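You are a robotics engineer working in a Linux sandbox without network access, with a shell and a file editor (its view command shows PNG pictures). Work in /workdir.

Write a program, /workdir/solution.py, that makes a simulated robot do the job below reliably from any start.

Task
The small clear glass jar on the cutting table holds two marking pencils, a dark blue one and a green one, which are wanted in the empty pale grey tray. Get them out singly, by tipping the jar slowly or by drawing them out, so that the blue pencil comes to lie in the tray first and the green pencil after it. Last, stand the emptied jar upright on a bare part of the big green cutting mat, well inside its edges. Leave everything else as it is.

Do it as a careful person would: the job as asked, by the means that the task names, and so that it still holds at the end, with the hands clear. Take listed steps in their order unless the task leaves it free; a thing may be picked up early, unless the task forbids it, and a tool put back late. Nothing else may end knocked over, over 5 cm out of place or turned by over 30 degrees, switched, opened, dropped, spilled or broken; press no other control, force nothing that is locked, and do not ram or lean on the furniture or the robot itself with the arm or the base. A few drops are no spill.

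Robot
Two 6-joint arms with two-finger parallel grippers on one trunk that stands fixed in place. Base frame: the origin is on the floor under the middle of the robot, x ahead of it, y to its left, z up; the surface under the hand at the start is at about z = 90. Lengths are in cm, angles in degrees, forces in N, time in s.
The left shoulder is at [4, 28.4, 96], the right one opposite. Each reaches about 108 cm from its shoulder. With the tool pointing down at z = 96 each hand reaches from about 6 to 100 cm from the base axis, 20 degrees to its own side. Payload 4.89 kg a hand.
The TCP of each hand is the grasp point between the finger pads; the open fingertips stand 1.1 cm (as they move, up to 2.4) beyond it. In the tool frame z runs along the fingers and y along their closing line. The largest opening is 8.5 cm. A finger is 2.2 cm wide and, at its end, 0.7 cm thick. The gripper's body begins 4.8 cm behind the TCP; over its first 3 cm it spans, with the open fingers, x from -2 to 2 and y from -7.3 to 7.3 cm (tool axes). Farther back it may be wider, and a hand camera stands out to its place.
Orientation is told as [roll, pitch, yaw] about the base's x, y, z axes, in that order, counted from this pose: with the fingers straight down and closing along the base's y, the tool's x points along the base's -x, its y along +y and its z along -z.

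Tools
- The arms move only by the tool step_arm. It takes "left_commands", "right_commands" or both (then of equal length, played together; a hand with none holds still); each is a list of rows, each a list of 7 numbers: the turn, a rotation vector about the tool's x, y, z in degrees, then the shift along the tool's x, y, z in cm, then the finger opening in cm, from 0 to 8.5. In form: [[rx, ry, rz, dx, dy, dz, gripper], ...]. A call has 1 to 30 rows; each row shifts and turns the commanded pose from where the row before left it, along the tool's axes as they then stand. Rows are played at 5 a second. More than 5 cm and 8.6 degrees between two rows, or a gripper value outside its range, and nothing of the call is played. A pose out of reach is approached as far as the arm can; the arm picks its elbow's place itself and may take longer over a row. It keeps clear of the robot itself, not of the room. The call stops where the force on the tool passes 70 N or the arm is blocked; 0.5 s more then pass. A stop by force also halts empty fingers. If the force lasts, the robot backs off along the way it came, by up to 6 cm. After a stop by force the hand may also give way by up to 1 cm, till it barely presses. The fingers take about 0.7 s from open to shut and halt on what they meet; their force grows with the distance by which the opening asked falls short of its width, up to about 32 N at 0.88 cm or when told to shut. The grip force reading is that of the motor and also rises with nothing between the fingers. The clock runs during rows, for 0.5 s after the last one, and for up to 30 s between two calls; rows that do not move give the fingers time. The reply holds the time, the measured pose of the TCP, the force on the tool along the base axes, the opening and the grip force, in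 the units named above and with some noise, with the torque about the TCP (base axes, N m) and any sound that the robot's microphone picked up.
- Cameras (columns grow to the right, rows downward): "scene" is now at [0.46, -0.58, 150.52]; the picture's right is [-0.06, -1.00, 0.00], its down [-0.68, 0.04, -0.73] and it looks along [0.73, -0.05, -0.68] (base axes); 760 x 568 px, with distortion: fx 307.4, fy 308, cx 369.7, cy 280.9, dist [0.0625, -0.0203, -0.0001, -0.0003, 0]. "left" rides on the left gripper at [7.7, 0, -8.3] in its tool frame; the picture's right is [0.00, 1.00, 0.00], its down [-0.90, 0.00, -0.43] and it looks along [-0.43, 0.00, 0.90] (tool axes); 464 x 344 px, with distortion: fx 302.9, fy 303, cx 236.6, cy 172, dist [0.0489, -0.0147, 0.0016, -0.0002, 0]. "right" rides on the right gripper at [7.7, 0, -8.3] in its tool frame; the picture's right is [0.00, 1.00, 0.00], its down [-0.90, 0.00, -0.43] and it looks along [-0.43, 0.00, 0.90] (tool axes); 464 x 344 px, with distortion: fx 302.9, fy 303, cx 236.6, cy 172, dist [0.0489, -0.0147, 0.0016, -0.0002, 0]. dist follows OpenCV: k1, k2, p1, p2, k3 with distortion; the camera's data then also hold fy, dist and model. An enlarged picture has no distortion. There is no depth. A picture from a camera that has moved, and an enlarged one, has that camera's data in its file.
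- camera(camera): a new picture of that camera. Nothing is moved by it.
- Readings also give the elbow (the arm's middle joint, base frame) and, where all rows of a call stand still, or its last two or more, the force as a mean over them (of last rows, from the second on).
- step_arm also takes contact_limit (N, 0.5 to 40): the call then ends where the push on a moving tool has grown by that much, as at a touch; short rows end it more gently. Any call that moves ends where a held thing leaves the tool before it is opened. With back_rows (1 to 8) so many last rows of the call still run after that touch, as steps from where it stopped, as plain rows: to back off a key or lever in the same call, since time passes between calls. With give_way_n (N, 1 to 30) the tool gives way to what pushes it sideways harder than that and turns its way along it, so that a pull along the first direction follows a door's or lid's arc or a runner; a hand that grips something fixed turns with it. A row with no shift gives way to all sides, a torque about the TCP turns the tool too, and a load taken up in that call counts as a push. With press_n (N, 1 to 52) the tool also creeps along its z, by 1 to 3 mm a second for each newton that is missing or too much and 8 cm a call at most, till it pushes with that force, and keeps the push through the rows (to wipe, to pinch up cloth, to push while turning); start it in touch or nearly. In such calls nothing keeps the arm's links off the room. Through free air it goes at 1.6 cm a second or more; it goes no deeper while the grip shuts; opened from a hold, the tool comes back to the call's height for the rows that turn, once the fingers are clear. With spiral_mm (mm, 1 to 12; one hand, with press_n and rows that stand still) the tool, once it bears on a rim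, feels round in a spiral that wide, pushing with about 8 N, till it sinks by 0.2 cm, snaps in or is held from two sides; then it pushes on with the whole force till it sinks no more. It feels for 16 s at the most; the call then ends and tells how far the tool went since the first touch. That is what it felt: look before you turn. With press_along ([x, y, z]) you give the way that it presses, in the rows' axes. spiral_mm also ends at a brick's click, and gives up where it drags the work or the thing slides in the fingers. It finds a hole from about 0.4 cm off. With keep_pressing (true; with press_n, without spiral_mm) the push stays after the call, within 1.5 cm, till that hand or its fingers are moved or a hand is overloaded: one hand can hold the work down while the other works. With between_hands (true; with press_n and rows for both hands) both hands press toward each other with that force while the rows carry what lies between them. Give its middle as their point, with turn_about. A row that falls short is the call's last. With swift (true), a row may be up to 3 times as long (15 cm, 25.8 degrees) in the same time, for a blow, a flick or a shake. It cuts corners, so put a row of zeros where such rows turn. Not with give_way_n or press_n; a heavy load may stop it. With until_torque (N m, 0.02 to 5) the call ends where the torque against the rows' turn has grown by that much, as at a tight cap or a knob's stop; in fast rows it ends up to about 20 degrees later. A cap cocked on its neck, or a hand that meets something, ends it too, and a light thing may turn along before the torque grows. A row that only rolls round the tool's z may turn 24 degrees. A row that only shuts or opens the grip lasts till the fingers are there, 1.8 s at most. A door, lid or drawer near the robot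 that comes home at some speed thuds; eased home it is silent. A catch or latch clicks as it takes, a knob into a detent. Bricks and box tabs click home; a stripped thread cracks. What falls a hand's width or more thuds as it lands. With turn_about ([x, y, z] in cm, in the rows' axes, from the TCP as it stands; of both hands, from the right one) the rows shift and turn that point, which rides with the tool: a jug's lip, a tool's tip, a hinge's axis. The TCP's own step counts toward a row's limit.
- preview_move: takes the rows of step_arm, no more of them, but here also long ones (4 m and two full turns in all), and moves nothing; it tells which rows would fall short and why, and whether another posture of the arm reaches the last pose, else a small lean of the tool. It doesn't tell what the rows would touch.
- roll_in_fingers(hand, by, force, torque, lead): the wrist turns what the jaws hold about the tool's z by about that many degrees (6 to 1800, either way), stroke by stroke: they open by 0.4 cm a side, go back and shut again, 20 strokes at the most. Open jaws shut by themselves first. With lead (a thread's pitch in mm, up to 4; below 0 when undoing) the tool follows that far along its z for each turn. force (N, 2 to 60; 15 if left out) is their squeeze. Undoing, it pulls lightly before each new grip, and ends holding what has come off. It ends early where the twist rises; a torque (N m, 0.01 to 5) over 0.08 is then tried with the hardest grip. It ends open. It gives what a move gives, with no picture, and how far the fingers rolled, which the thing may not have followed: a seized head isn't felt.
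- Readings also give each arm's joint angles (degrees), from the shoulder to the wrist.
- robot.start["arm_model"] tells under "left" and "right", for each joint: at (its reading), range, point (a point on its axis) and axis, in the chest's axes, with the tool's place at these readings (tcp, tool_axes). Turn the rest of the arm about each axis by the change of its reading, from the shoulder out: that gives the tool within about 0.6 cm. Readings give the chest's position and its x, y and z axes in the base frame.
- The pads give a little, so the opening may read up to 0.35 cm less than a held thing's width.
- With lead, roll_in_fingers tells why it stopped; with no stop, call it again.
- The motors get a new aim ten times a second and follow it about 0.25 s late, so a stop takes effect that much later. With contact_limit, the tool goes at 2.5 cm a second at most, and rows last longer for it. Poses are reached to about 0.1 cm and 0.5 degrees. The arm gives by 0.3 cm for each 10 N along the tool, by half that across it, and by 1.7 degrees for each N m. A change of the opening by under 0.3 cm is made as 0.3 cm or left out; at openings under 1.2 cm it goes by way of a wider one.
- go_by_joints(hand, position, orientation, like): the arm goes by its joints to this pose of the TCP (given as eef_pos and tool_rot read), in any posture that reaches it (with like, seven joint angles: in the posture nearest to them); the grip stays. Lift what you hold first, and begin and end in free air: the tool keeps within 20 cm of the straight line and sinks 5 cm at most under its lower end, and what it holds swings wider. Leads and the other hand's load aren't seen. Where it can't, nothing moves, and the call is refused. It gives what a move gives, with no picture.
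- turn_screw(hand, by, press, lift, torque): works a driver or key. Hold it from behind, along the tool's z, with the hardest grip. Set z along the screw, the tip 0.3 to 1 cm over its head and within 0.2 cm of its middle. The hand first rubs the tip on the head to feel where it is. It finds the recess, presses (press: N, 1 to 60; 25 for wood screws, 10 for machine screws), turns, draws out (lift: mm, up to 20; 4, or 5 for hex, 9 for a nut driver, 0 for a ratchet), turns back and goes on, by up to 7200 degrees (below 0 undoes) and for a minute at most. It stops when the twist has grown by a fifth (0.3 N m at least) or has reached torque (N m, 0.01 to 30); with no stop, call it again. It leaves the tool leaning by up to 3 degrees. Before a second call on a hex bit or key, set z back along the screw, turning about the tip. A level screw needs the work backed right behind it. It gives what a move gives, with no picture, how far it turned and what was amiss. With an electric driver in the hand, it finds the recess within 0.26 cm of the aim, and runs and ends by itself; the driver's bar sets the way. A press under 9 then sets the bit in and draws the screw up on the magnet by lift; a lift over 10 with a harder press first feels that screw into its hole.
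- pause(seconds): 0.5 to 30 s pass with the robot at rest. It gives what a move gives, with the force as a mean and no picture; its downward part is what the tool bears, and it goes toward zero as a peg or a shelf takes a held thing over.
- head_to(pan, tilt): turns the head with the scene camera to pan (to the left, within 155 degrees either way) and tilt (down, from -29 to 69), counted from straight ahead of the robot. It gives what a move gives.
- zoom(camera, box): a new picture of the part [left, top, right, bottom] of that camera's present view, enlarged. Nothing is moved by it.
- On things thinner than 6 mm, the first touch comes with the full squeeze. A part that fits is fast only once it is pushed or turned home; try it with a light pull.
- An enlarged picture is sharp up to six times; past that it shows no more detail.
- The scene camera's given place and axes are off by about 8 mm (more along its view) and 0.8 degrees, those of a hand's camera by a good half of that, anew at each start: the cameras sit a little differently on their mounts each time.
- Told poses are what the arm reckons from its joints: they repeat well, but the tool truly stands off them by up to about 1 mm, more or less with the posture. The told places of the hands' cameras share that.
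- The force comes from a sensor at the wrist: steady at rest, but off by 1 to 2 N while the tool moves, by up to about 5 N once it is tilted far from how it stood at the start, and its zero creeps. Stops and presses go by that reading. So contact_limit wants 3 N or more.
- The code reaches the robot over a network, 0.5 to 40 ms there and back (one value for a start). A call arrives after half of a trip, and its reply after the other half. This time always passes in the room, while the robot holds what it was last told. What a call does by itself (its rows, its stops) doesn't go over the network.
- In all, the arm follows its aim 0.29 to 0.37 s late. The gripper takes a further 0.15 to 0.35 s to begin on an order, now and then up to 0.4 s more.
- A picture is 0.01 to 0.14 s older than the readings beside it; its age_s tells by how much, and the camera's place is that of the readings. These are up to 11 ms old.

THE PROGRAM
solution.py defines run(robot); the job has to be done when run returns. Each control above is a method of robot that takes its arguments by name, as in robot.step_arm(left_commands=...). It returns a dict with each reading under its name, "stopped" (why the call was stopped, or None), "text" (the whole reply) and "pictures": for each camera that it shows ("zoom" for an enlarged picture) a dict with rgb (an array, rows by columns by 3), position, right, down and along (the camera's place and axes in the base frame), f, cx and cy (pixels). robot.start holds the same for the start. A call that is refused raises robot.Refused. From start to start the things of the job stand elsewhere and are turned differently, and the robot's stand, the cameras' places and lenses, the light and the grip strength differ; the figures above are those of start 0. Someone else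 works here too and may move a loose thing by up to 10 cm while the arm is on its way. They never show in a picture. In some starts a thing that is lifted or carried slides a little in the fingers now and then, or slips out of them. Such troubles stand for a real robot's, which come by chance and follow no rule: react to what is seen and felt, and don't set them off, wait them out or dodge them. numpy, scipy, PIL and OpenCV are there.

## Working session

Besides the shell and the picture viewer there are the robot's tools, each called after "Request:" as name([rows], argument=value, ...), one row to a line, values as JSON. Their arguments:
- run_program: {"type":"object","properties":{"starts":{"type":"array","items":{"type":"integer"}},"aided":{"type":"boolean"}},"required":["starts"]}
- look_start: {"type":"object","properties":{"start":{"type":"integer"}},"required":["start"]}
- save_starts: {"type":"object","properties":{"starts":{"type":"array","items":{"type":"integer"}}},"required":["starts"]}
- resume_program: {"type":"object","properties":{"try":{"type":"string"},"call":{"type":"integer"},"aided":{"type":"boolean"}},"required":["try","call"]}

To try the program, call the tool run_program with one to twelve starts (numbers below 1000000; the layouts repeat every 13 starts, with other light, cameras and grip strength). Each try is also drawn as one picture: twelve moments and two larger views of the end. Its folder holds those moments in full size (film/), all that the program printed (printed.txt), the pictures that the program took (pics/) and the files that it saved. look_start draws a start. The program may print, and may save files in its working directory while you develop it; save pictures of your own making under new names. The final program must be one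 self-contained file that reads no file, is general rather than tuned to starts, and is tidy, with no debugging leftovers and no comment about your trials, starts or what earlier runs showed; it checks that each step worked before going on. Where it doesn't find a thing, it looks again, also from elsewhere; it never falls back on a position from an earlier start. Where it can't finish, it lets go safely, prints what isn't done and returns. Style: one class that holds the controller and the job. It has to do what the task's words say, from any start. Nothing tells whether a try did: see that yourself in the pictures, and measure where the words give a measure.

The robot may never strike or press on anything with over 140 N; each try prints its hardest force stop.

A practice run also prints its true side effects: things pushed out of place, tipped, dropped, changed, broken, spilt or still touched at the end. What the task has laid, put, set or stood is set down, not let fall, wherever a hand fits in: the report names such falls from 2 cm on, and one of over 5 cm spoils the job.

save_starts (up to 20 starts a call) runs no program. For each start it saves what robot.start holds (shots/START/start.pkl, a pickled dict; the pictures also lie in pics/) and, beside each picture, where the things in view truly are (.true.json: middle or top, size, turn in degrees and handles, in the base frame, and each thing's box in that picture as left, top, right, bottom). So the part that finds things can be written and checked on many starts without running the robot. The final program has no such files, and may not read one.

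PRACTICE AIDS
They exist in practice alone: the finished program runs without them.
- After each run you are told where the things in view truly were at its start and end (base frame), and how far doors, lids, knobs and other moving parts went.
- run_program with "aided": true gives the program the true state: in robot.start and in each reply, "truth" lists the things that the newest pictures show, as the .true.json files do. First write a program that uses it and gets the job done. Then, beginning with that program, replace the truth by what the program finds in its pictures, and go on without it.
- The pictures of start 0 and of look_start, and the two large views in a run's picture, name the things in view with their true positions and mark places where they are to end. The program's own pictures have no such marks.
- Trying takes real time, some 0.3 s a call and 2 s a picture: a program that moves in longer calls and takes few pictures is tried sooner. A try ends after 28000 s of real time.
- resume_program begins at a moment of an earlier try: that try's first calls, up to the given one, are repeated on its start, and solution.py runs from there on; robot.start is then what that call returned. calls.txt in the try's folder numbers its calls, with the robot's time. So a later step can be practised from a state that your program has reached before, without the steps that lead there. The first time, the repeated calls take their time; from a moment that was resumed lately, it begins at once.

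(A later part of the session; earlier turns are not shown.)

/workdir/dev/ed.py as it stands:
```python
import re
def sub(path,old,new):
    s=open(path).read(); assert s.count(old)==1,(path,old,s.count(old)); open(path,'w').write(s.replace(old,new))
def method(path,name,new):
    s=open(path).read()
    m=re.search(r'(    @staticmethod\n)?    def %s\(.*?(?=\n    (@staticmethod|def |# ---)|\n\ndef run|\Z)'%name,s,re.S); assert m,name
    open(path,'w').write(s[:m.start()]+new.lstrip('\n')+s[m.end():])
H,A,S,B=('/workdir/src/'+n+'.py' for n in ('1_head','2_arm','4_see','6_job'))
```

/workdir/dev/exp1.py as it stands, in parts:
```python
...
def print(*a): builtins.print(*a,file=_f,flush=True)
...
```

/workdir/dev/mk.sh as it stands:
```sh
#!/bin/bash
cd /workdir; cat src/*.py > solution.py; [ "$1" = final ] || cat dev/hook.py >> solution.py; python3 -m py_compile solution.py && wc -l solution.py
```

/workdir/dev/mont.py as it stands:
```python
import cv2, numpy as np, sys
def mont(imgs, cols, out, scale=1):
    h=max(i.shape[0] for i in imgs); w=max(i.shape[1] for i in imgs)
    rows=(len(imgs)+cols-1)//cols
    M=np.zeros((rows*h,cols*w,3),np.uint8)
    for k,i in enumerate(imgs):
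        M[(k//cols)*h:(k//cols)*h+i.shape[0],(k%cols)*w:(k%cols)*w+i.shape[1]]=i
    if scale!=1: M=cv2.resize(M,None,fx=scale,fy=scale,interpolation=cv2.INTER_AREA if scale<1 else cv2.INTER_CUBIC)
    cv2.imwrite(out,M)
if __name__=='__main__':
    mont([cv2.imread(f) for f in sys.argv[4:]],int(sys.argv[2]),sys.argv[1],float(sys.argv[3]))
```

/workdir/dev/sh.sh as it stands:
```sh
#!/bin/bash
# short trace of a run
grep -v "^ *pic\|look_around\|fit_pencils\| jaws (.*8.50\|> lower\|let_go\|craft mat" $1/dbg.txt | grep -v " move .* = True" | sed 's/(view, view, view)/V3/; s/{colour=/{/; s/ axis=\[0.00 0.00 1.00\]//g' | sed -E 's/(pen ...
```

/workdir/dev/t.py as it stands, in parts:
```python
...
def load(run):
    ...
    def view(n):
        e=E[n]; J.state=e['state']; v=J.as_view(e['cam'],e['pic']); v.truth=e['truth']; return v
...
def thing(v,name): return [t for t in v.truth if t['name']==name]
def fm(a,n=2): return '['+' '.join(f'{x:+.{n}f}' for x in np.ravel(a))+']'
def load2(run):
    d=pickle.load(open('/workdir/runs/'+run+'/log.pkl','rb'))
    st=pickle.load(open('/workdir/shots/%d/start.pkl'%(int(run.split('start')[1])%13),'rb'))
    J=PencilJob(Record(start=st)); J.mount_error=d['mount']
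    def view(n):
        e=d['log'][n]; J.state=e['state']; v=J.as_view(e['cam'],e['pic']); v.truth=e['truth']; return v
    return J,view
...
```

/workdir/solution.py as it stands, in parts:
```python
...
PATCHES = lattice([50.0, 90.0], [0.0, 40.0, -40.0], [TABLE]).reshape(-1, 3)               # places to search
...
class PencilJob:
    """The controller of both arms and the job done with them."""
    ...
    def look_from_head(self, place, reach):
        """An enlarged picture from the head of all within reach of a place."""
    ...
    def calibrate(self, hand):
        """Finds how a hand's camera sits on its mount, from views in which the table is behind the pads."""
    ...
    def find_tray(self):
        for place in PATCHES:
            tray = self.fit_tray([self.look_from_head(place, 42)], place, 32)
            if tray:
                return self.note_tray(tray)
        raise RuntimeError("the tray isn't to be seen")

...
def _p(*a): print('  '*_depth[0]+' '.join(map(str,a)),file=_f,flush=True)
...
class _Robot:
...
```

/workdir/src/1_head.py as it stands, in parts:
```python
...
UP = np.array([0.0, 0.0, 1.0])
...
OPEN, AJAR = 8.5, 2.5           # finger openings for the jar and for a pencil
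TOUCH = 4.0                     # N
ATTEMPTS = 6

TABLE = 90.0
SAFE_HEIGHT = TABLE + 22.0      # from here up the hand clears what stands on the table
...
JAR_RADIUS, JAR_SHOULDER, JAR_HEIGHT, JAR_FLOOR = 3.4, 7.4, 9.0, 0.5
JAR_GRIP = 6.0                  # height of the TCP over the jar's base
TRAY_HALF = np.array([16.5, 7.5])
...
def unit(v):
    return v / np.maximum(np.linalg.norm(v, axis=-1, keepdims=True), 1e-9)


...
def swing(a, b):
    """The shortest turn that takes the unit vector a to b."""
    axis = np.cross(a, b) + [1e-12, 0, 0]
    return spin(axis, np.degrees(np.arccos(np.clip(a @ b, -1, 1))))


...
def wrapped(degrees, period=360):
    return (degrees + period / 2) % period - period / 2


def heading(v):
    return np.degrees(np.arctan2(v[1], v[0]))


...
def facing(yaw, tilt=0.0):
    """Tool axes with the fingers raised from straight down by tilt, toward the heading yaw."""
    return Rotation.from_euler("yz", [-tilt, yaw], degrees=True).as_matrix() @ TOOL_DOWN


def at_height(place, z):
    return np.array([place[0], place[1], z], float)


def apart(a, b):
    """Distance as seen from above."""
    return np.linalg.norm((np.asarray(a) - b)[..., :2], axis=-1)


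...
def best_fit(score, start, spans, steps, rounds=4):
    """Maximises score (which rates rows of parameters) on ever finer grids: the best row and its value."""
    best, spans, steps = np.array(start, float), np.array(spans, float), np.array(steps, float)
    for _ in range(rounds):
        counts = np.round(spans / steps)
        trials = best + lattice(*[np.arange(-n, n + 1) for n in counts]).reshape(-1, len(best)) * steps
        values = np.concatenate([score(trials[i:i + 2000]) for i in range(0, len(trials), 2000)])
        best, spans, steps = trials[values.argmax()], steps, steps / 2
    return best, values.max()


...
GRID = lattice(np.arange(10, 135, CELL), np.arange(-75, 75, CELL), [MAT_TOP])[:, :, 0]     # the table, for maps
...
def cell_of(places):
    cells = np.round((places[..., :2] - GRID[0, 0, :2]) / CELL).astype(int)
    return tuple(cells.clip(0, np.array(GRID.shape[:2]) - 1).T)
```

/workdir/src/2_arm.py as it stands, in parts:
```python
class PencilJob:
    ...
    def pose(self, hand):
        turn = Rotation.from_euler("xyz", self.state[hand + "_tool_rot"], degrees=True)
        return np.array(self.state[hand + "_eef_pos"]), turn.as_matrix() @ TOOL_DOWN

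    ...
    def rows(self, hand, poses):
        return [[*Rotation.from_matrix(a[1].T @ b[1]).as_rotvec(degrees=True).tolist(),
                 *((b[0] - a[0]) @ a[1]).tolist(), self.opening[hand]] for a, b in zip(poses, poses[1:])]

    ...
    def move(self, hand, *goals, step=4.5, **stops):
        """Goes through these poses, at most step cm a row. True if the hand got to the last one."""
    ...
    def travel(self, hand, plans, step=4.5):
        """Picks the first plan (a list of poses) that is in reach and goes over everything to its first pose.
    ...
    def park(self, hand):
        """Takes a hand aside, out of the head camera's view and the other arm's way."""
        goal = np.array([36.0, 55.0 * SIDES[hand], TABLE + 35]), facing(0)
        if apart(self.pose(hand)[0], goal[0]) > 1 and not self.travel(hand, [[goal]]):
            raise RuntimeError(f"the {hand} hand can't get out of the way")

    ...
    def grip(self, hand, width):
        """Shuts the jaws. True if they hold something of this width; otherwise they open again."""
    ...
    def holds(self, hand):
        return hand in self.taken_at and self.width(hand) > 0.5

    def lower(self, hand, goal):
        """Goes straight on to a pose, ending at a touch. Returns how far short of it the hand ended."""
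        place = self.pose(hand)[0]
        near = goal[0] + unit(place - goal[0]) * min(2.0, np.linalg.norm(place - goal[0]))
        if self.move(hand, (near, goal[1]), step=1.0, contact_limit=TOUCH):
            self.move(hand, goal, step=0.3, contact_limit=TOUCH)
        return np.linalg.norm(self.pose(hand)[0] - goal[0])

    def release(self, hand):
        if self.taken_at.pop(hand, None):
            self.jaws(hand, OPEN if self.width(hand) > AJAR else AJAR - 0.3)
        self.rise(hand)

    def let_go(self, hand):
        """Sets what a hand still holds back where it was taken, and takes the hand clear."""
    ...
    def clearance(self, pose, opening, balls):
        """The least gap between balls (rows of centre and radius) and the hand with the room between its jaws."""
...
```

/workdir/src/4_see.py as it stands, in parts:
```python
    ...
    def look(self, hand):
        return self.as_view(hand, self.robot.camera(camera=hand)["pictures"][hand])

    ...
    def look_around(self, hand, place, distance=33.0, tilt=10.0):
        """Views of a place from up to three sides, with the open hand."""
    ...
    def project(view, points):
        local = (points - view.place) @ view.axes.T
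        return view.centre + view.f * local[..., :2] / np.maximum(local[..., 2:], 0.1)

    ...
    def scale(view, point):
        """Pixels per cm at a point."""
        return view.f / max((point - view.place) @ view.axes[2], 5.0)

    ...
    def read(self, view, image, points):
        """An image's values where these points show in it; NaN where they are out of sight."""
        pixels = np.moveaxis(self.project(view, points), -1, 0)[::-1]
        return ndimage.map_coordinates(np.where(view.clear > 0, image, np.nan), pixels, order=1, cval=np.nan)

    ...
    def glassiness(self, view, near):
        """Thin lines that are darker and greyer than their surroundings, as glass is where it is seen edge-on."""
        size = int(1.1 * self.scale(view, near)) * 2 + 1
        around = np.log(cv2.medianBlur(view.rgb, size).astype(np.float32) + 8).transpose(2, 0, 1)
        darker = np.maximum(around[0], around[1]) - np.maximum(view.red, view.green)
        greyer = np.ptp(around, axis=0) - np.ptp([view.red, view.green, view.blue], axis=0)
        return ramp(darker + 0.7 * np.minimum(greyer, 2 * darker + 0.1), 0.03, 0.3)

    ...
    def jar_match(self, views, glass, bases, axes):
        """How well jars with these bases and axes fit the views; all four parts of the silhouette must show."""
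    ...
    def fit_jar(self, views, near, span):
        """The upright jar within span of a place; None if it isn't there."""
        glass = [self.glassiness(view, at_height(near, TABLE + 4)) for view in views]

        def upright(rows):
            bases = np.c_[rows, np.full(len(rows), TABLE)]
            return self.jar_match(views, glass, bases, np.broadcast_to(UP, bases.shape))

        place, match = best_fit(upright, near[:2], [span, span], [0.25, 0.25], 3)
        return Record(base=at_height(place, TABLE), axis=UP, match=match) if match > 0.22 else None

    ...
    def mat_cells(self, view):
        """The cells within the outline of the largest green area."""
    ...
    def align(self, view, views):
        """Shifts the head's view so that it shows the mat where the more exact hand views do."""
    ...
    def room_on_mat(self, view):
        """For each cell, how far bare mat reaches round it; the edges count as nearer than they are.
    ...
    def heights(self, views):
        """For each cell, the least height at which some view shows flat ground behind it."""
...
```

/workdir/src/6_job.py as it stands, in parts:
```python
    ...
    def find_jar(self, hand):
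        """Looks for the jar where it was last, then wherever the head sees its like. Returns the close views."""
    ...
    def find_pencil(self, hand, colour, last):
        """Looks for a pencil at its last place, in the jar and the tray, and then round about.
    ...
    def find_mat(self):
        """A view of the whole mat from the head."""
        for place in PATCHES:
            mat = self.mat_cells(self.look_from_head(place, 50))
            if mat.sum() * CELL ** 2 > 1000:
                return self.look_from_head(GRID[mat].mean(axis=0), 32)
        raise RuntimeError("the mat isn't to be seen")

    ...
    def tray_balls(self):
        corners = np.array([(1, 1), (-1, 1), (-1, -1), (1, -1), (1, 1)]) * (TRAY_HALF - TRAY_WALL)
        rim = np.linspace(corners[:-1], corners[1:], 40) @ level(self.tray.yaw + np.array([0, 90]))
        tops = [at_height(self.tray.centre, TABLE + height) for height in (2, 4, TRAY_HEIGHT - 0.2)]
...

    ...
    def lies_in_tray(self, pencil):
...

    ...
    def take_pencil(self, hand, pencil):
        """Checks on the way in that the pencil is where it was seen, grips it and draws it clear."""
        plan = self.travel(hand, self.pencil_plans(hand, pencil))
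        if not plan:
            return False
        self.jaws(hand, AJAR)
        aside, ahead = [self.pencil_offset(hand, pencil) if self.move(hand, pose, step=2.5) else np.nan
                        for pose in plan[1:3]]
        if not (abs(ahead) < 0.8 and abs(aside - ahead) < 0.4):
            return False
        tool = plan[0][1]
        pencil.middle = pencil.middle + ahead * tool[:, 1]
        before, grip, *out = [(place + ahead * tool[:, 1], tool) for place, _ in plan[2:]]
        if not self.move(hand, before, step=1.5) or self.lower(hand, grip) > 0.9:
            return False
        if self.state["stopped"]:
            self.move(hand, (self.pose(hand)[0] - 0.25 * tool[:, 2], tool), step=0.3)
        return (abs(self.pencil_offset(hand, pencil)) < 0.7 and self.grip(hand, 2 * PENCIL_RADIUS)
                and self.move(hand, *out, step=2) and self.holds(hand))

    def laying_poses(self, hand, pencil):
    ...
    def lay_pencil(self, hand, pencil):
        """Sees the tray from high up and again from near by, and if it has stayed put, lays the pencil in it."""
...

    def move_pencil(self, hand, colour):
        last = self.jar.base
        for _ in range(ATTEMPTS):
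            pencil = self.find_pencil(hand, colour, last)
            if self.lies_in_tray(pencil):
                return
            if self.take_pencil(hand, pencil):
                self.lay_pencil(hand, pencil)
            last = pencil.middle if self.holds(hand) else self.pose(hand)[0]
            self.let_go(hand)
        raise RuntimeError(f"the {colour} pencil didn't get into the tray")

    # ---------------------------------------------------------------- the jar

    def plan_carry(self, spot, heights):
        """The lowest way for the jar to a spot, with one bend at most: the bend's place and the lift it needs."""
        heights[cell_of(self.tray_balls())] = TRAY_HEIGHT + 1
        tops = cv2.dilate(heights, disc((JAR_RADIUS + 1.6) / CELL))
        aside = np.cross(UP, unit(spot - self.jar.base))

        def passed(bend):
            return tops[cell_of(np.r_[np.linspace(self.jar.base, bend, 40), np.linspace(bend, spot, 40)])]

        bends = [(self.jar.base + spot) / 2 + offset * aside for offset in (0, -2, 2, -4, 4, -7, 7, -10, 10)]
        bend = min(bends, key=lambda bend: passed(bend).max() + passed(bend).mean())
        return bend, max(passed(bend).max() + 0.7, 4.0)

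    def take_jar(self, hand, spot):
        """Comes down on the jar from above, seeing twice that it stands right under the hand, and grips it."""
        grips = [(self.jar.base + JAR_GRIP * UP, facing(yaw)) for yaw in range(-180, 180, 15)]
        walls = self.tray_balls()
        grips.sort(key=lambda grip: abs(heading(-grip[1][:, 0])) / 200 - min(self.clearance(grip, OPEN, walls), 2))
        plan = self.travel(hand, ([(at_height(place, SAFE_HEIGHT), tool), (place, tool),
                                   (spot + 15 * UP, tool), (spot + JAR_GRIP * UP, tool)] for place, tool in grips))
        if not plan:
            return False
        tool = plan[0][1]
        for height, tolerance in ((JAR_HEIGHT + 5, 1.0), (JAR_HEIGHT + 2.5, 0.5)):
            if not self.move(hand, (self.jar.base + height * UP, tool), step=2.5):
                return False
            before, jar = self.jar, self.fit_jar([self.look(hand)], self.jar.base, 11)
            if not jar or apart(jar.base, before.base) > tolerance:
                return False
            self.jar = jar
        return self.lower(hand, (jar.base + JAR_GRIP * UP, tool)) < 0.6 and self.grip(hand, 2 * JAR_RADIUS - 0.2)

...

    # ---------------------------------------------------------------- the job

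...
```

```bash
cd /workdir/runs; for s in 128 131 133 134; do echo == $s; ../dev/sh.sh 010_start$s 175 | grep -v "TRUTH marking\|fit_jar (V3.*3.40\|find_pencil\|< lower\|jaws (left, 2.50\|find_mat\|find_jar\|pencil_offset\|see_pencil\|fit_tray\|lay_pencil\|TRUTH tea" | tail -n +5 | cut -c1-175 | head -64; done; grep -h fit_mount 010*/dbg.txt | sed 's/.*, \(0\.[0-9]*\)) *$/\1/' | sort | tr '\n' ' '
```

```text
== 128
> take_pencil (left, {blue middle=[41.79 -7.79 96.85] axis=[0.01 0.02 1.00] steep=True match=0.89})
   jaws (left, 0.00) = None t=71.1 w=1.13 at [42.96 -7.27 103.14] 
< take_pencil  = True 
        TRUTH pencil jar [40.2, -7.3, 94.5] -136.0 0
   jaws (left, 2.20) = None t=96.7 w=2.16 at [46.92 17.70 93.28] 
> take_pencil (left, {green middle=[38.59 -6.92 96.85] axis=[-0.01 -0.00 1.00] steep=True match=0.91})
   jaws (left, 0.00) = None t=151.4 w=1.13 at [39.67 -6.62 102.68] 
< take_pencil  = True 
   jaws (left, 2.20) = None t=177.2 w=2.16 at [51.29 15.71 93.29] 
        TRUTH pencil jar [40.2, -7.3, 94.5] -136.0 0
 fit_mount (right, V3) = ([-0.03 0.46 0.93], 0.75) 
   fit_jar (V3, [40.15 -7.27 90.00], 12) = {base=[40.40 -7.14 90.00] match=0.45} 
> take_jar (right, [78.00 -16.00 90.30])
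        TRUTH pencil jar [42.2, -0.9, 94.5] -135.0 0
   fit_jar ((view), [40.40 -7.14 90.00], 11) = {base=[42.40 -1.08 90.00] match=0.39} 
< take_jar  = False 
   fit_jar (V3, [40.40 -7.14 90.00], 12) = {base=[42.09 -1.02 90.00] match=0.44} 
> take_jar (right, [78.00 -16.00 90.30])
   fit_jar ((view), [42.09 -1.02 90.00], 11) = {base=[42.65 -0.96 90.00] match=0.47} 
   fit_jar ((view), [42.65 -0.96 90.00], 11) = {base=[42.21 -0.83 90.00] match=0.59} 
        TRUTH pencil jar [42.2, -0.8, 94.5] -135.0 0
   jaws (right, 0.00) = None t=319.1 w=6.72 at [42.31 -0.85 96.01] 
< take_jar  = True 
> stand_jar (right, [78.00 -16.00 90.30], arr)
   plan_carry ([78.00 -16.00 90.30], arr) = ([60.89 -6.57 90.15], 4.00) 
        TRUTH pencil jar [52.0, -4.8, 95.0] -159.0 10
   move (right, ([42.31 -0.85 100.01], R(0,0)), ([60.89 -6.57 100.01], R(0,0)), ([78.00 -16.00 100.01], R(0,0))) = False t=322.9 w=2.09 at [57.84 -5.65 100.06] stopped in row 
< stand_jar  = None 
   jaws (right, 2.20) = None t=343.6 w=2.21 at [42.30 -0.83 95.97] 
   fit_jar (V3, [42.21 -0.83 90.00], 12) = None 
   fit_jar ((view), [50.00 0.00 90.00], 26) = {base=[52.56 -2.94 90.00] match=0.38} 
   fit_jar (V3, [52.56 -2.94 90.00], 12) = {base=[52.44 -4.19 90.00] match=0.25} 
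> take_jar (right, [78.00 -16.50 90.30])
   fit_jar ((view), [52.44 -4.19 90.00], 11) = {base=[51.81 -4.62 90.00] match=0.49} 
   fit_jar ((view), [51.81 -4.62 90.00], 11) = {base=[53.06 4.19 90.00] match=0.29} 
< take_jar  = False 
   fit_jar (V3, [51.81 -4.62 90.00], 12) = {base=[52.25 -5.12 90.00] match=0.24} 
> take_jar (right, [78.00 -16.50 90.30])
   fit_jar ((view), [52.25 -5.12 90.00], 11) = {base=[52.62 -4.81 90.00] match=0.40} 
   fit_jar ((view), [52.62 -4.81 90.00], 11) = {base=[56.62 2.00 90.00] match=0.36} 
< take_jar  = False 
   fit_jar (V3, [52.62 -4.81 90.00], 12) = {base=[52.44 -5.12 90.00] match=0.27} 
> take_jar (right, [78.00 -16.50 90.30])
   fit_jar ((view), [52.44 -5.12 90.00], 11) = {base=[51.75 -4.88 90.00] match=0.38} 
   fit_jar ((view), [51.75 -4.88 90.00], 11) = {base=[56.19 1.56 90.00] match=0.27} 
< take_jar  = False 
   fit_jar (V3, [51.75 -4.88 90.00], 12) = {base=[52.44 -5.00 90.00] match=0.24} 
> take_jar (right, [78.00 -16.50 90.30])
   fit_jar ((view), [52.44 -5.00 90.00], 11) = {base=[52.00 -4.94 90.00] match=0.40} 
   fit_jar ((view), [52.00 -4.94 90.00], 11) = {base=[51.75 -4.69 90.00] match=0.22} 
        TRUTH pencil jar [51.9, -4.6, 95.0] -158.0 10
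   jaws (right, 0.00) = None t=539.0 w=6.77 at [51.72 -4.70 96.04] 
< take_jar  = True 
> stand_jar (right, [78.00 -16.50 90.30], arr)
   plan_carry ([78.00 -16.50 90.30], arr) = ([68.98 -1.48 90.15], 5.20) 
        TRUTH pencil jar [75.8, -12.7, 100.2] -158.0 10
        TRUTH pencil jar [78.1, -16.5, 100.2] -158.0 10
          TRUTH pencil jar [78.1, -16.5, 96.5] -158.0 10
          TRUTH pencil jar [78.2, -16.5, 95.2] -158.0 9
     move (right, ([78.00 -16.50 95.54], R(30,0))) = False t=552.4 w=6.72 at [78.02 -16.53 96.29] stopped in row 9 (right hand): the force on the tool changed by as much as wa
        TRUTH pencil jar [78.5, -16.1, 94.8] -154.0 0
< stand_jar  = None 
== 131
> take_pencil (left, {blue middle=[35.80 -5.26 96.85] axis=[-0.01 0.01 1.00] steep=True match=0.68})
   jaws (left, 0.00) = None t=87.6 w=1.12 at [36.77 -4.68 102.64] 
< take_pencil  = True 
        TRUTH pencil jar [34.4, -6.2, 94.5] -84.0 0
   jaws (left, 2.20) = None t=109.4 w=2.24 at [49.48 19.82 93.34] 
> take_pencil (left, {green middle=[33.14 -7.29 96.85] axis=[-0.00 0.01 1.00] steep=True match=0.98})
   jaws (left, 0.00) = None t=166.0 w=1.12 at [32.75 -8.38 102.63] 
< take_pencil  = True 
        TRUTH pencil jar [34.4, -6.2, 94.5] -84.0 0
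   jaws (left, 2.20) = None t=194.3 w=2.20 at [44.52 16.15 93.27] 
 fit_mount (right, V3) = ([0.27 -0.33 -0.58], 0.77) 
   fit_jar (V3, [34.35 -6.17 90.00], 12) = {base=[34.41 -6.48 90.00] match=0.47} 
> take_jar (right, [76.50 -15.50 90.30])
        TRUTH pencil jar [33.0, -11.8, 94.5] -84.0 0
   fit_jar ((view), [34.41 -6.48 90.00], 11) = {base=[32.91 -11.67 90.00] match=0.55} 
< take_jar  = False 
        TRUTH pencil jar [32.4, -14.1, 94.5] -84.0 0
   fit_jar (V3, [34.41 -6.48 90.00], 12) = {base=[32.60 -14.04 90.00] match=0.35} 
> take_jar (right, [77.00 -15.50 90.30])
   fit_jar ((view), [32.60 -14.04 90.00], 11) = {base=[32.54 -14.23 90.00] match=0.49} 
   fit_jar ((view), [32.54 -14.23 90.00], 11) = {base=[32.16 -14.10 90.00] match=0.44} 
   jaws (right, 0.00) = None t=344.1 w=6.76 at [32.22 -14.13 96.05] 
< take_jar  = True 
> stand_jar (right, [77.00 -15.50 90.30], arr)
   plan_carry ([77.00 -15.50 90.30], arr) = ([54.89 -4.81 90.15], 4.00) 
        TRUTH pencil jar [59.6, -7.1, 98.6] -84.0 0
        TRUTH pencil jar [77.2, -15.6, 98.6] -84.0 0
          TRUTH pencil jar [77.2, -15.6, 96.0] -84.0 0
          TRUTH pencil jar [77.2, -15.5, 94.8] -84.0 0
     move (right, ([77.00 -15.50 95.55], R(0,-0))) = False t=358.9 w=6.76 at [76.95 -15.49 96.32] stopped in row 9 (right hand): the force on the tool changed by as much as wa
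< stand_jar  = None 
   fit_jar (V3, [76.95 -15.50 90.00], 12) = {base=[77.20 -15.50 90.00] match=0.51} 
== 133
> take_pencil (left, {blue middle=[44.24 -6.13 96.85] axis=[0.01 0.01 1.00] steep=True match=0.94})
   jaws (left, 0.00) = None t=69.3 w=1.13 at [45.40 -5.77 103.13] 
< take_pencil  = True 
   jaws (left, 2.20) = None t=90.8 w=2.20 at [50.80 26.18 93.31] 
> take_pencil (left, {green middle=[40.92 -5.12 96.85] axis=[0.02 0.03 1.00] steep=True match=0.97})
   jaws (left, 0.00) = None t=134.8 w=1.13 at [42.12 -4.72 102.64] 
        TRUTH pencil jar [42.4, -5.6, 94.5] -138.0 0
< take_pencil  = True 
   jaws (left, 2.20) = None t=157.1 w=2.20 at [46.34 24.22 93.31] 
 fit_mount (right, V3) = ([-0.40 0.36 -0.24], 0.81) 
   fit_jar (V3, [42.62 -5.67 90.00], 12) = {base=[42.37 -5.79 90.00] match=0.48} 
> take_jar (right, [76.50 -11.00 90.30])
        TRUTH pencil jar [40.8, -0.1, 94.5] -138.0 0
        TRUTH pencil jar [40.8, 0.0, 94.5] -138.0 0
   fit_jar ((view), [42.37 -5.79 90.00], 11) = {base=[40.68 -0.42 90.00] match=0.55} 
< take_jar  = False 
        TRUTH pencil jar [40.4, 1.6, 94.5] -138.0 0
   fit_jar (V3, [42.37 -5.79 90.00], 12) = {base=[40.56 1.21 90.00] match=0.38} 
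> take_jar (right, [76.50 -11.00 90.30])
   fit_jar ((view), [40.56 1.21 90.00], 11) = {base=[40.06 1.40 90.00] match=0.48} 
   fit_jar ((view), [40.06 1.40 90.00], 11) = {base=[40.50 1.46 90.00] match=0.48} 
        TRUTH pencil jar [40.4, 1.5, 94.5] -138.0 0
   jaws (right, 0.00) = None t=273.8 w=6.64 at [40.46 1.46 95.98] 
< take_jar  = True 
> stand_jar (right, [76.50 -11.00 90.30], arr)
   plan_carry ([76.50 -11.00 90.30], arr) = ([60.79 1.84 90.15], 4.00) 
        TRUTH pencil jar [69.3, -5.1, 98.5] -138.0 0
        TRUTH pencil jar [76.4, -10.9, 98.5] -138.0 0
          TRUTH pencil jar [76.4, -10.9, 96.0] -138.0 0
          TRUTH pencil jar [76.5, -11.0, 94.8] -138.0 0
     move (right, ([76.50 -11.00 95.48], R(-0,-0))) = False t=287.1 w=6.64 at [76.56 -11.03 96.28] stopped in row 9 (right hand): the force on the tool changed by as much as w
< stand_jar  = None 
   fit_jar (V3, [76.53 -11.04 90.00], 12) = {base=[76.28 -11.29 90.00] match=0.47} 
== 134
> take_pencil (left, {blue middle=[45.14 -5.01 96.85] axis=[-0.01 0.01 1.00] steep=True match=0.92})
   jaws (left, 0.00) = None t=70.7 w=1.08 at [46.19 -4.63 102.61] 
< take_pencil  = True 
   jaws (left, 2.20) = None t=93.5 w=2.17 at [60.11 22.03 93.24] 
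> take_pencil (left, {green middle=[41.69 -5.58 96.85] axis=[0.01 0.03 1.00] steep=True match=0.96})
        TRUTH pencil jar [43.3, -5.3, 94.5] -114.0 0
   jaws (left, 0.00) = None t=141.7 w=1.08 at [42.13 -4.34 102.63] 
< take_pencil  = True 
   jaws (left, 2.20) = None t=163.9 w=2.17 at [57.86 17.01 93.22] 
 fit_mount (right, V3) = ([-0.31 -0.54 0.00], 0.74) 
   fit_jar (V3, [43.25 -5.34 90.00], 12) = {base=[43.38 -5.15 90.00] match=0.51} 
> take_jar (right, [77.50 -20.00 90.30])
        TRUTH pencil jar [40.2, -0.4, 94.5] -113.0 0
        TRUTH pencil jar [40.2, -0.3, 94.5] -113.0 0
   fit_jar ((view), [43.38 -5.15 90.00], 11) = {base=[40.63 -1.40 90.00] match=0.50} 
< take_jar  = False 
        TRUTH pencil jar [39.4, 0.9, 94.5] -113.0 0
   fit_jar (V3, [43.38 -5.15 90.00], 12) = {base=[39.32 0.91 90.00] match=0.45} 
> take_jar (right, [77.00 -20.00 90.30])
   fit_jar ((view), [39.32 0.91 90.00], 11) = {base=[39.38 1.16 90.00] match=0.53} 
   fit_jar ((view), [39.38 1.16 90.00], 11) = {base=[39.25 1.10 90.00] match=0.49} 
        TRUTH pencil jar [39.4, 1.1, 94.5] -113.0 0
   jaws (right, 0.00) = None t=289.3 w=6.60 at [39.24 1.11 96.02] 
< take_jar  = True 
> stand_jar (right, [77.00 -20.00 90.30], arr)
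   plan_carry ([77.00 -20.00 90.30], arr) = ([60.08 -5.96 90.15], 4.00) 
        TRUTH pencil jar [67.3, -11.8, 98.4] -113.0 0
        TRUTH pencil jar [77.2, -20.0, 98.3] -113.0 0
          TRUTH pencil jar [77.1, -20.0, 96.0] -113.0 0
          TRUTH pencil jar [77.1, -20.1, 94.8] -113.0 0
     move (right, ([77.00 -20.00 95.52], R(-0,-0))) = False t=302.9 w=6.60 at [77.02 -20.04 96.30] stopped in row 8 (right hand): the force on the tool changed by as much as w
< stand_jar  = None 
   fit_jar (V3, [77.00 -20.04 90.00], 12) = {base=[77.25 -20.04 90.00] match=0.49} 
0.69 0.70 0.70 0.71 0.71 0.71 0.71 0.72 0.72 0.73 0.73 0.73 0.74 0.74 0.75 0.75 0.76 0.77 0.77 0.80 0.80 0.81 0.81 0.81 
```

```bash
cd /workdir/dev; export OMP_NUM_THREADS=1 OPENBLAS_NUM_THREADS=1; grep -n "stopped in row" ../runs/010_start128/dbg.txt | head -1 | cut -c150-500; cat > e27.py <<'EOF'
from ed import *
method(S,'fit_jar','''
    def fit_jar(self, views, near, span, axis=None):
        """The standing jar within span of a place; None if it isn't there. Without an axis given, it may lean."""
        glass = [self.glassiness(view, at_height(near, TABLE + 4)) for view in views]

        def standing(rows):
            """Bases and axes for rows of the middle's x and y and the axis's x and y."""
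            axes = unit(np.c_[rows[:, 2:], np.ones(len(rows))])
            middles = np.c_[rows[:, :2], TABLE + JAR_HEIGHT / 2 + JAR_RADIUS * apart(axes, 0)]
            return middles - axes * JAR_HEIGHT / 2, axes

        def score(rows):
            return self.jar_match(views, glass, *standing(rows))

        lean = np.zeros(2) if axis is None else axis[:2] / axis[2]
        row, match = best_fit(score, [*(near[:2] + lean * JAR_HEIGHT / 2), *lean], [span, span, 0, 0], [0.25, 0.25, 0, 0], 3)
        if axis is None and len(views) > 1:
            leaning, better = best_fit(score, row, [0.75, 0.75, 0.24, 0.24], [0.25, 0.25, 0.06, 0.06], 3)
            if better > match + 0.06:
                row, match = leaning, better
        (base,), (axis,) = standing(row[None])
        return Record(base=base, axis=axis, match=match) if match > THR else None
''')
sub(H,"counts = np.round(spans / steps)","counts = np.round(spans / np.maximum(steps, 1e-9))")
EOF
python3 e27.py; cat > t15.py <<'EOF'
from t import *
import t; t.THR=0
res={}
for run in sorted(glob.glob('/workdir/runs/009_*')+glob.glob('/workdir/runs/010_*')):
    run=os.path.basename(run); J,view=load2(run); last=None; axis=UP
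    for l in open('/workdir/runs/'+run+'/dbg.txt'):
        w=l.split()
        if w[0]=='pic': last=int(w[1]); cam=w[2]
        if w[0]=='fit_jar' and cam=='right':
            near=np.array(re.search(r'\[(.*?)\]',l)[1].split(),float)
            vs=[view(last)] if w[1]=='((view),' else [view(last-k) for k in (2,1,0)]
            T=[x for v in vs for x in thing(v,'pencil jar')]
            if not T: continue
            T=T[-1]
            if len(vs)==3:
                r=J.fit_jar(vs,near,12); axis=r.axis; e=apart(r.base+4.5*r.axis,np.array(T['centre']))
                res.setdefault(('three',e<1),[]).append((round(r.match,2),round(e,2),run[-3:],last,round(np.degrees(np.arccos(r.axis[2]))),T['tilt']))
            else:
                r=J.fit_jar(vs,near,1.5,axis); e=apart(r.base+4.5*r.axis,np.array(T['centre']))
                res.setdefault(('near',e<1),[]).append((round(r.match,2),round(e,2),run[-3:],last,T['tilt']))
for k,v in sorted(res.items()):
    v=[tuple(float(x) if isinstance(x,np.floating) else x for x in r) for r in v]
    v.sort(reverse=not k[1]); print(k,len(v),v[:9],'err',fm(np.percentile([x[1] for x in v],[50,90,100])))
    if k==('three',True): print('  leaning',[x for x in v if x[4] or x[5]])
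EOF
timeout 570 python3 t15.py
```

```text
 -5.65 100.06] stopped in row 16 (right hand): the held thing left the tool; the commanded pose is now the measured one
('near', np.False_) 6 [(0.1, 6.0, '131', 41, 0), (0.09, 6.97, '134', 41, 0), (0.09, 6.39, '133', 41, 0), (0.05, 6.28, '112', 41, 0), (0.04, 5.48, '114', 47, 0), (0.03, 5.41, '128', 41, 0)] err [+6.14 +6.68 +6.97]
('near', np.True_) 58 [(0.27, 0.19, '128', 95, 10), (0.3, 0.17, '128', 85, 10), (0.33, 0.41, '128', 65, 10), (0.39, 0.22, '128', 75, 10), (0.41, 0.16, '101', 44, 0), (0.41, 0.32, '120', 52, 0), (0.42, 0.28, '120', 51, 0), (0.43, 0.11, '129', 41, 0), (0.43, 0.48, '119', 42, 0)] err [+0.24 +0.46 +0.57]
('three', np.True_) 57 [(0.35, 0.02, '114', 41, 0, 0), (0.35, 0.21, '131', 44, 0, 0), (0.38, 0.22, '115', 45, 0, 0), (0.38, 0.42, '133', 44, 0, 0), (0.39, 0.2, '101', 47, 0, 0), (0.4, 0.1, '128', 54, 15, 10), (0.4, 0.22, '124', 35, 0, 0), (0.42, 0.54, '119', 45, 0, 0), (0.43, 0.21, '117', 39, 0, 0)] err [+0.20 +0.35 +0.54]
  leaning [(0.4, 0.1, '128', 54, 15, 10), (0.45, 0.06, '129', 45, 3, 0), (0.46, 0.29, '128', 68, 14, 10), (0.48, 0.4, '128', 58, 10, 10), (0.51, 0.1, '128', 78, 10, 10), (0.51, 0.28, '128', 88, 11, 10)]
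```

```bash
cd /workdir/dev; export OMP_NUM_THREADS=1 OPENBLAS_NUM_THREADS=1; cat > e28.py <<'EOF'
from ed import *
sub(S,"match > THR","match > 0.2")
sub(S,'''        row, match = best_fit(score, [*(near[:2] + lean * JAR_HEIGHT / 2), *lean], [span, span, 0, 0], [0.25, 0.25, 0, 0], 3)
''','''        start = np.r_[near[:2] + lean * JAR_HEIGHT / 2, lean]
        row, match = best_fit(score, start, [span, span, 0, 0], [0.25, 0.25, 0, 0], 3)
''')
sub(H,"JAR_GRIP = 6.0 ","JAR_GRIP = 7.0 ")
sub(H,"ATTEMPTS = 6","ATTEMPTS = 8")
sub(A,'''            if self.state["stopped"]:
                return False
''','''            if self.state["stopped"]:
                if hand in self.taken_at:
                    self.state = self.robot.pause(seconds=1.0)      # jaws that have lost their load need time to shut
                return False
''')
s=open(B).read()
s=s[:s.index('    def take_jar')]+'''    def jar_plans(self, spot, course):
        """Ways to take the jar and stand it on a spot; the best are clear of the tray, with the jaws across the course."""
        base, axis, walls = self.jar.base, self.jar.axis, self.tray_balls()
        place, upright = base + JAR_GRIP * axis, swing(axis, UP)
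        yaws = sorted(course + np.arange(-180, 180, 15), key=lambda yaw: abs(yaw - course) / 200
                      + abs(wrapped(yaw - course, 180)) / 100
                      - min(self.clearance((place, upright.T @ facing(yaw)), OPEN, walls), 2))
        for yaw in yaws:
            tool, stood = upright.T @ facing(yaw), spot + upright @ (place - base)
            before = place - 7 * tool[:, 2]
            yield [(at_height(before, SAFE_HEIGHT), tool), (before, tool), (place, tool),
                   (stood + 8 * UP, upright @ tool), (stood, upright @ tool)]

    def take_jar(self, hand, grip):
        """Comes down on the jar, seeing twice that it is right between the jaws, and grips it."""
        place, tool = grip
        for distance, tolerance in ((7, 1.0), (4.5, 0.6)):
            if not self.move(hand, (place - distance * tool[:, 2], tool), step=2.5):
                return False
            jar = self.fit_jar([self.look(hand)], self.jar.base, 1.5, self.jar.axis)
            if not jar or apart(jar.base, self.jar.base) > tolerance:
                return False
            place, self.jar = place + jar.base - self.jar.base, jar
        return self.lower(hand, (place, tool)) < 0.6 and self.grip(hand, 2 * JAR_RADIUS - 0.2)

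    def stand_jar(self, hand, goal, bend, lift):
        """Carries the held jar low over the table to a pose, and lowers it till the mat bears it."""
        (place, tool), (stood, upright) = self.taken_at[hand], goal
        height = stood[2] + lift
        way = [(place + lift * UP, tool), (at_height(bend, height), upright), (at_height(stood, height), upright)]
        if self.move(hand, *way, step=1.6) and self.holds(hand) and self.lower(hand, (stood - 0.8 * UP, upright)) < 3:
            self.release(hand)
        if not self.holds(hand):
            self.jar.base = at_height(self.pose(hand)[0], TABLE)

    def move_jar(self, hand):
        for attempts_left in range(ATTEMPTS, -1, -1):
            views = self.find_jar(hand)
            self.park(hand)
            overview = self.find_mat()
            views += self.look_around(hand, (self.jar.base + GRID[self.mat_cells(overview)].mean(axis=0)) / 2, 44, 28)
            self.align(overview, views)
            room = self.room_on_mat(overview) * (apart(GRID, 0) < 93)
            if room[cell_of(self.jar.base)] > JAR_RADIUS + 1.5 and self.jar.axis[2] > 0.99:
                return
            if room.max() < JAR_RADIUS + 1.5 or not attempts_left:
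                break
            spot = GRID.reshape(-1, 3)[room.argmax()]
            bend, lift = self.plan_carry(spot, self.heights(views))
            plan = self.travel(hand, self.jar_plans(spot, heading(bend - self.jar.base)))
            if plan and self.take_jar(hand, plan[2]):
                self.stand_jar(hand, plan[-1], bend, lift)
            self.let_go(hand)
        raise RuntimeError("the jar didn't get onto a bare part of the mat")

'''+s[s.index('    # ---------------------------------------------------------------- the job'):]
open(B,'w').write(s)
sub(B,"return bend, max(passed(bend).max() + 0.7, 4.0)","return bend, max(passed(bend).max() + 0.4, 4.2)")
method(B,'move_pencil','''
    def move_pencil(self, hand, colour):
        last = self.jar.base
        for attempts_left in range(ATTEMPTS, -1, -1):
            pencil = self.find_pencil(hand, colour, last)
            if self.lies_in_tray(pencil):
                return
            if attempts_left and self.take_pencil(hand, pencil):
                self.lay_pencil(hand, pencil)
            last = pencil.middle if self.holds(hand) else self.pose(hand)[0]
            self.let_go(hand)
        raise RuntimeError(f"the {colour} pencil didn't get into the tray")
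''')
EOF
python3 e28.py; grep -n "" ../runs/010_start123/calls.txt | sed -n '95,125p' | cut -c1-120; grep -n "take_jar\|park\|t=" ../runs/010_start123/dbg.txt | grep "right" | head -5 | cut -c1-150
```

```text
95:95 151.1 s step_arm
96:96 151.1 s camera
97:97 151.3 s preview_move
98:98 153.4 s step_arm
99:99 153.4 s camera
100:100 156.3 s step_arm
101:101 160.2 s step_arm
102:102 163.2 s step_arm
103:103 164.7 s step_arm
104:104 168.0 s step_arm
105:105 169.8 s step_arm
106:106 169.8 s preview_move
107:107 174.5 s step_arm
108:108 174.5 s camera
109:109 174.5 s preview_move
110:110 177.8 s step_arm
111:111 177.8 s camera
112:112 177.8 s preview_move
113:113 183.5 s step_arm
114:114 183.5 s camera
115:115 185.3 s preview_move
116:116 189.2 s step_arm
117:117 189.2 s preview_move
118:118 194.5 s step_arm
119:119 194.5 s camera
120:120 194.5 s preview_move
121:121 197.8 s step_arm
122:122 197.8 s camera
123:123 197.8 s preview_move
124:124 201.1 s step_arm
125:125 201.1 s camera
7: move (right, ([36.00 -55.00 125.00], R(-0,-0))) = True t=6.8 w=8.51 at [35.99 -55.05 124.94] 
202:   jaws (right, 8.50) = None t=189.2 w=8.51 at [35.98 -55.03 124.94] 
204:   move (right, ([69.76 -12.97 114.05], R(100,10))) = True t=194.5 w=8.51 at [69.84 -13.00 114.14] 
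206:   move (right, ([61.49 -10.76 114.05], R(50,10))) = True t=197.8 w=8.51 at [61.46 -10.73 114.05] 
208:   move (right, ([57.88 -3.00 114.05], R(-0,10))) = True t=201.1 w=8.51 at [57.91 -2.99 114.08] 
```

```bash
cd /workdir/dev; cat > topple.py <<'EOF'

def _resumed(robot,n):
    st=_pk.load(open('/workdir/shots/%d/start.pkl'%(n%13),'rb'))
    R=_Robot(robot); R.start={**st,**{k:v for k,v in robot.start.items() if k!='pictures'}}
    return PencilJob(R)
def run(robot):
    job=_resumed(robot,123); h='right'
    try:
        job.calibrate(h); job.find_tray(); job.find_jar(h)
        mid=job.jar.base+4.5*UP
        def plans():
            for yaw in (-90,-110,-70,-130,-50,-150,0):
                t=facing(yaw,-55); p=mid-0.7*t[:,2]
                yield [(at_height(p-7*t[:,2],112),t),(p-7*t[:,2],t),(p,t),(p+12*UP,t)]
        pl=job.travel(h,plans()); job.move(h,pl[1]); job.lower(h,pl[2]); _p('grip',job.grip(h,6.6)); job.move(h,pl[3])
        for yaw,x,y in ((-60,46,-12),(20,62,-6),(100,77,-19),(170,50,-10)):
            t=facing(yaw,35); p=np.array([x,y,93.4])-0.7*t[:,2]
            pl=job.travel(h,[[(at_height(p,112),t),(p,t)]]); _p('plan',pl is not None)
            if not pl: continue
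            job.lower(h,(p-0.5*UP,t)); job.release(h); _p('LAID',yaw,x,y)
            job.park(h); job.look_from_head(PATCHES[0],28)
            vs=job.look_around(h,[x,y]); T=[t for t in _log[-1]['truth'] if t['name']=='pencil jar'][0]; _p(T)
            p=np.array(T['centre'])-0.7*t[:,2]
            pl=job.travel(h,[[(at_height(p-7*t[:,2],112),t),(p-7*t[:,2],t),(p,t)]])
            job.move(h,pl[1]); job.look(h); job.move(h,(p-4.5*t[:,2],t)); job.look(h); job.lower(h,pl[2]); _p('grip',job.grip(h,6.6))
            job.move(h,(at_height(p,112),t))
    except Exception: _p(_tb.format_exc()); print(_tb.format_exc()[-400:])
    finally: _pk.dump(dict(log=_log,mount=job.mount_error),open('log.pkl','wb'))
EOF
./mk.sh; cat topple.py >> ../solution.py
```

```text
1046 solution.py
```

Request:
resume_program(try="runs/010_start123", call=116, aided=true)

```text
start 123: the program ran to its end; ended at 508 s after 157 calls; force stops 0; side effects: pen glass a tipped; pen glass a is still touched; picture: runs/011_start123/film.png
truly, at the start (base frame, cm): marking pencil middle [41.5, -12.7, 97.5], turned -80.0 degrees; tea tray middle [47.1, 12.2, 93.0], turned 14.0 degrees; marking pencil middle [39.7, -9.7, 97.5], turned 70.0 degrees; pencil jar middle [40.6, -11.2, 94.5], turned -180.0 degrees; craft mat top [89.9, -13.1, 90.3], turned -150.0 degrees; seam glue bottle middle [56.7, -37.6, 94.4], turned -150.0 degrees; sponge middle [45.1, -44.5, 91.6]; pincushion middle [56.2, -22.9, 91.6], turned -150.0 degrees; card template middle [62.7, -49.8, 90.1], turned -149.0 degrees; quilt block middle [63.0, -7.1, 90.4], its own corners [[64.2, 5.7, 90.2], [50.4, -6.9, 90.2], [61.6, -19.4, 90.5], [75.4, -6.8, 90.6]], 100% lying open
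truly, at the end (base frame, cm): marking pencil middle [51.6, 12.3, 90.9], turned -76.0 degrees; tea tray middle [47.1, 12.2, 93.0], turned 14.0 degrees; marking pencil middle [46.5, 12.9, 90.9], turned 105.0 degrees; pencil jar middle [50.1, -10.9, 111.5], turned 81.0 degrees; craft mat top [89.9, -13.1, 90.3], turned -150.0 degrees; pincushion middle [56.2, -22.9, 91.6], turned -150.0 degrees; quilt block middle [63.0, -7.1, 90.4], its own corners [[64.2, 5.7, 90.2], [50.4, -6.9, 90.2], [61.6, -19.4, 90.5], [75.4, -6.8, 90.6]], 100% lying open; seam glue bottle middle [56.7, -37.6, 94.4], turned -150.0 degrees; sponge middle [45.1, -44.5, 91.6]; pattern booklet middle [80.7, 6.5, 90.9], turned -147.0 degrees
```

```bash
cd /workdir/dev; export OMP_NUM_THREADS=1 OPENBLAS_NUM_THREADS=1; grep "LAID\|^plan\|^grip\|pic \|^{\|TRUTH pencil jar\|False" ../runs/011_start123/dbg.txt | awk '{$1=$1};1' | cut -c1-110 | tr '\n' ';' | cut -c1-3800; cat > v1.py <<'EOF'
from t import *
J,view=load2('011_start123'); ims=[]
d=pickle.load(open('/workdir/runs/011_start123/log.pkl','rb'))['log']
for i in range(8,len(d)):
    v=view(i); T=thing(v,'pencil jar')
    if not T: continue
    c=np.array(T[0]['centre']); p=J.project(v,c); r=int(8*J.scale(v,c))
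    ims.append(cv2.resize(cv2.getRectSubPix(v.rgb,(2*r,2*r),tuple(p.tolist()))[...,::-1],(250,250),interpolation=cv2.INTER_CUBIC))
mont(ims,6,'a.png')
EOF
python3 v1.py
```

```text
TRUTH pencil jar [40.6, -11.2, 94.5] -180.0 0;pic 0 right;pic 1 right;pic 2 right;pic 3 scene;pic 4 scene;pic 5 right;pic 6 right;pic 7 right;TRUTH pencil jar [40.8, -11.2, 94.5] 180.0 0;grip True;TRUTH pencil jar [40.8, -11.2, 106.5] 179.0 0;TRUTH pencil jar [40.8, -11.2, 111.5] 179.0 0;TRUTH pencil jar [46.1, -12.0, 111.2] -150.0 90;plan True;TRUTH pencil jar [46.1, -12.0, 94.7] -150.0 90;TRUTH pencil jar [46.1, -12.0, 93.4] -150.0 90;move (right, ([45.80 -11.65 93.47], R(-60,35))) = False t=269.9 w=6.80 at [45.83 -11.58 94.18];TRUTH pencil jar [46.1, -11.9, 93.3] -150.0 91;LAID -60 46 -12;pic 8 scene;pic 9 right;pic 10 right;pic 11 right;{'name': 'pencil jar', 'centre': [46.1, -11.9, 93.3], 'size': [6.8, 6.8, 9.0], 'yaw': -150.0, 'tilt': 91, 'foo;pic 12 right;pic 13 right;grip True;TRUTH pencil jar [46.2, -11.9, 111.5] -150.0 92;TRUTH pencil jar [62.1, -6.0, 111.4] -70.0 92;plan True;TRUTH pencil jar [62.1, -6.0, 94.9] -70.0 92;TRUTH pencil jar [62.1, -6.0, 93.8] -70.0 92;move (right, ([61.62 -6.14 93.47], R(20,35))) = False t=336.2 w=6.80 at [61.67 -6.16 94.32];TRUTH pencil jar [62.1, -6.0, 93.8] -70.0 91;LAID 20 62 -6;pic 14 scene;pic 15 right;pic 16 right;pic 17 right;{'name': 'pencil jar', 'centre': [62.1, -6.0, 93.8], 'size': [6.8, 6.8, 9.0], 'yaw': -70.0, 'tilt': 91, 'foot_;pic 18 right;pic 19 right;grip True;TRUTH pencil jar [62.2, -5.9, 111.3] -70.0 91;TRUTH pencil jar [77.1, -19.0, 111.3] 10.0 91;plan True;TRUTH pencil jar [77.1, -19.0, 94.7] 10.0 91;TRUTH pencil jar [77.0, -18.9, 93.6] 10.0 91;TRUTH pencil jar [77.0, -18.9, 93.7] 10.0 91;move (right, ([77.07 -19.40 93.47], R(100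,35))) = False t=395.4 w=6.80 at [77.09 -19.37 94.32];TRUTH pencil jar [77.0, -19.0, 93.6] 10.0 91;LAID 100 77 -19;pic 20 scene;pic 21 right;pic 22 right;pic 23 right;{'name': 'pencil jar', 'centre': [77.0, -19.0, 93.6], 'size': [6.8, 6.8, 9.0], 'yaw': 10.0, 'tilt': 91, 'foot_;pic 24 right;pic 25 right;grip True;TRUTH pencil jar [77.1, -18.9, 111.5] 10.0 92;TRUTH pencil jar [50.0, -9.9, 111.4] 80.0 92;plan True;TRUTH pencil jar [50.0, -9.9, 94.9] 80.0 92;TRUTH pencil jar [50.0, -10.0, 93.8] 80.0 91;move (right, ([50.40 -10.07 93.47], R(170,35))) = False t=456.9 w=6.80 at [50.46 -10.06 94.30];TRUTH pencil jar [50.1, -11.0, 93.6] 81.0 88;LAID 170 50 -10;pic 26 scene;pic 27 right;pic 28 right;pic 29 right;{'name': 'pencil jar', 'centre': [50.1, -11.0, 93.6], 'size': [6.8, 6.8, 9.0], 'yaw': 81.0, 'tilt': 88, 'foot_;pic 30 right;pic 31 right;grip True;TRUTH pencil jar [50.1, -10.9, 111.5] 81.0 88;
```

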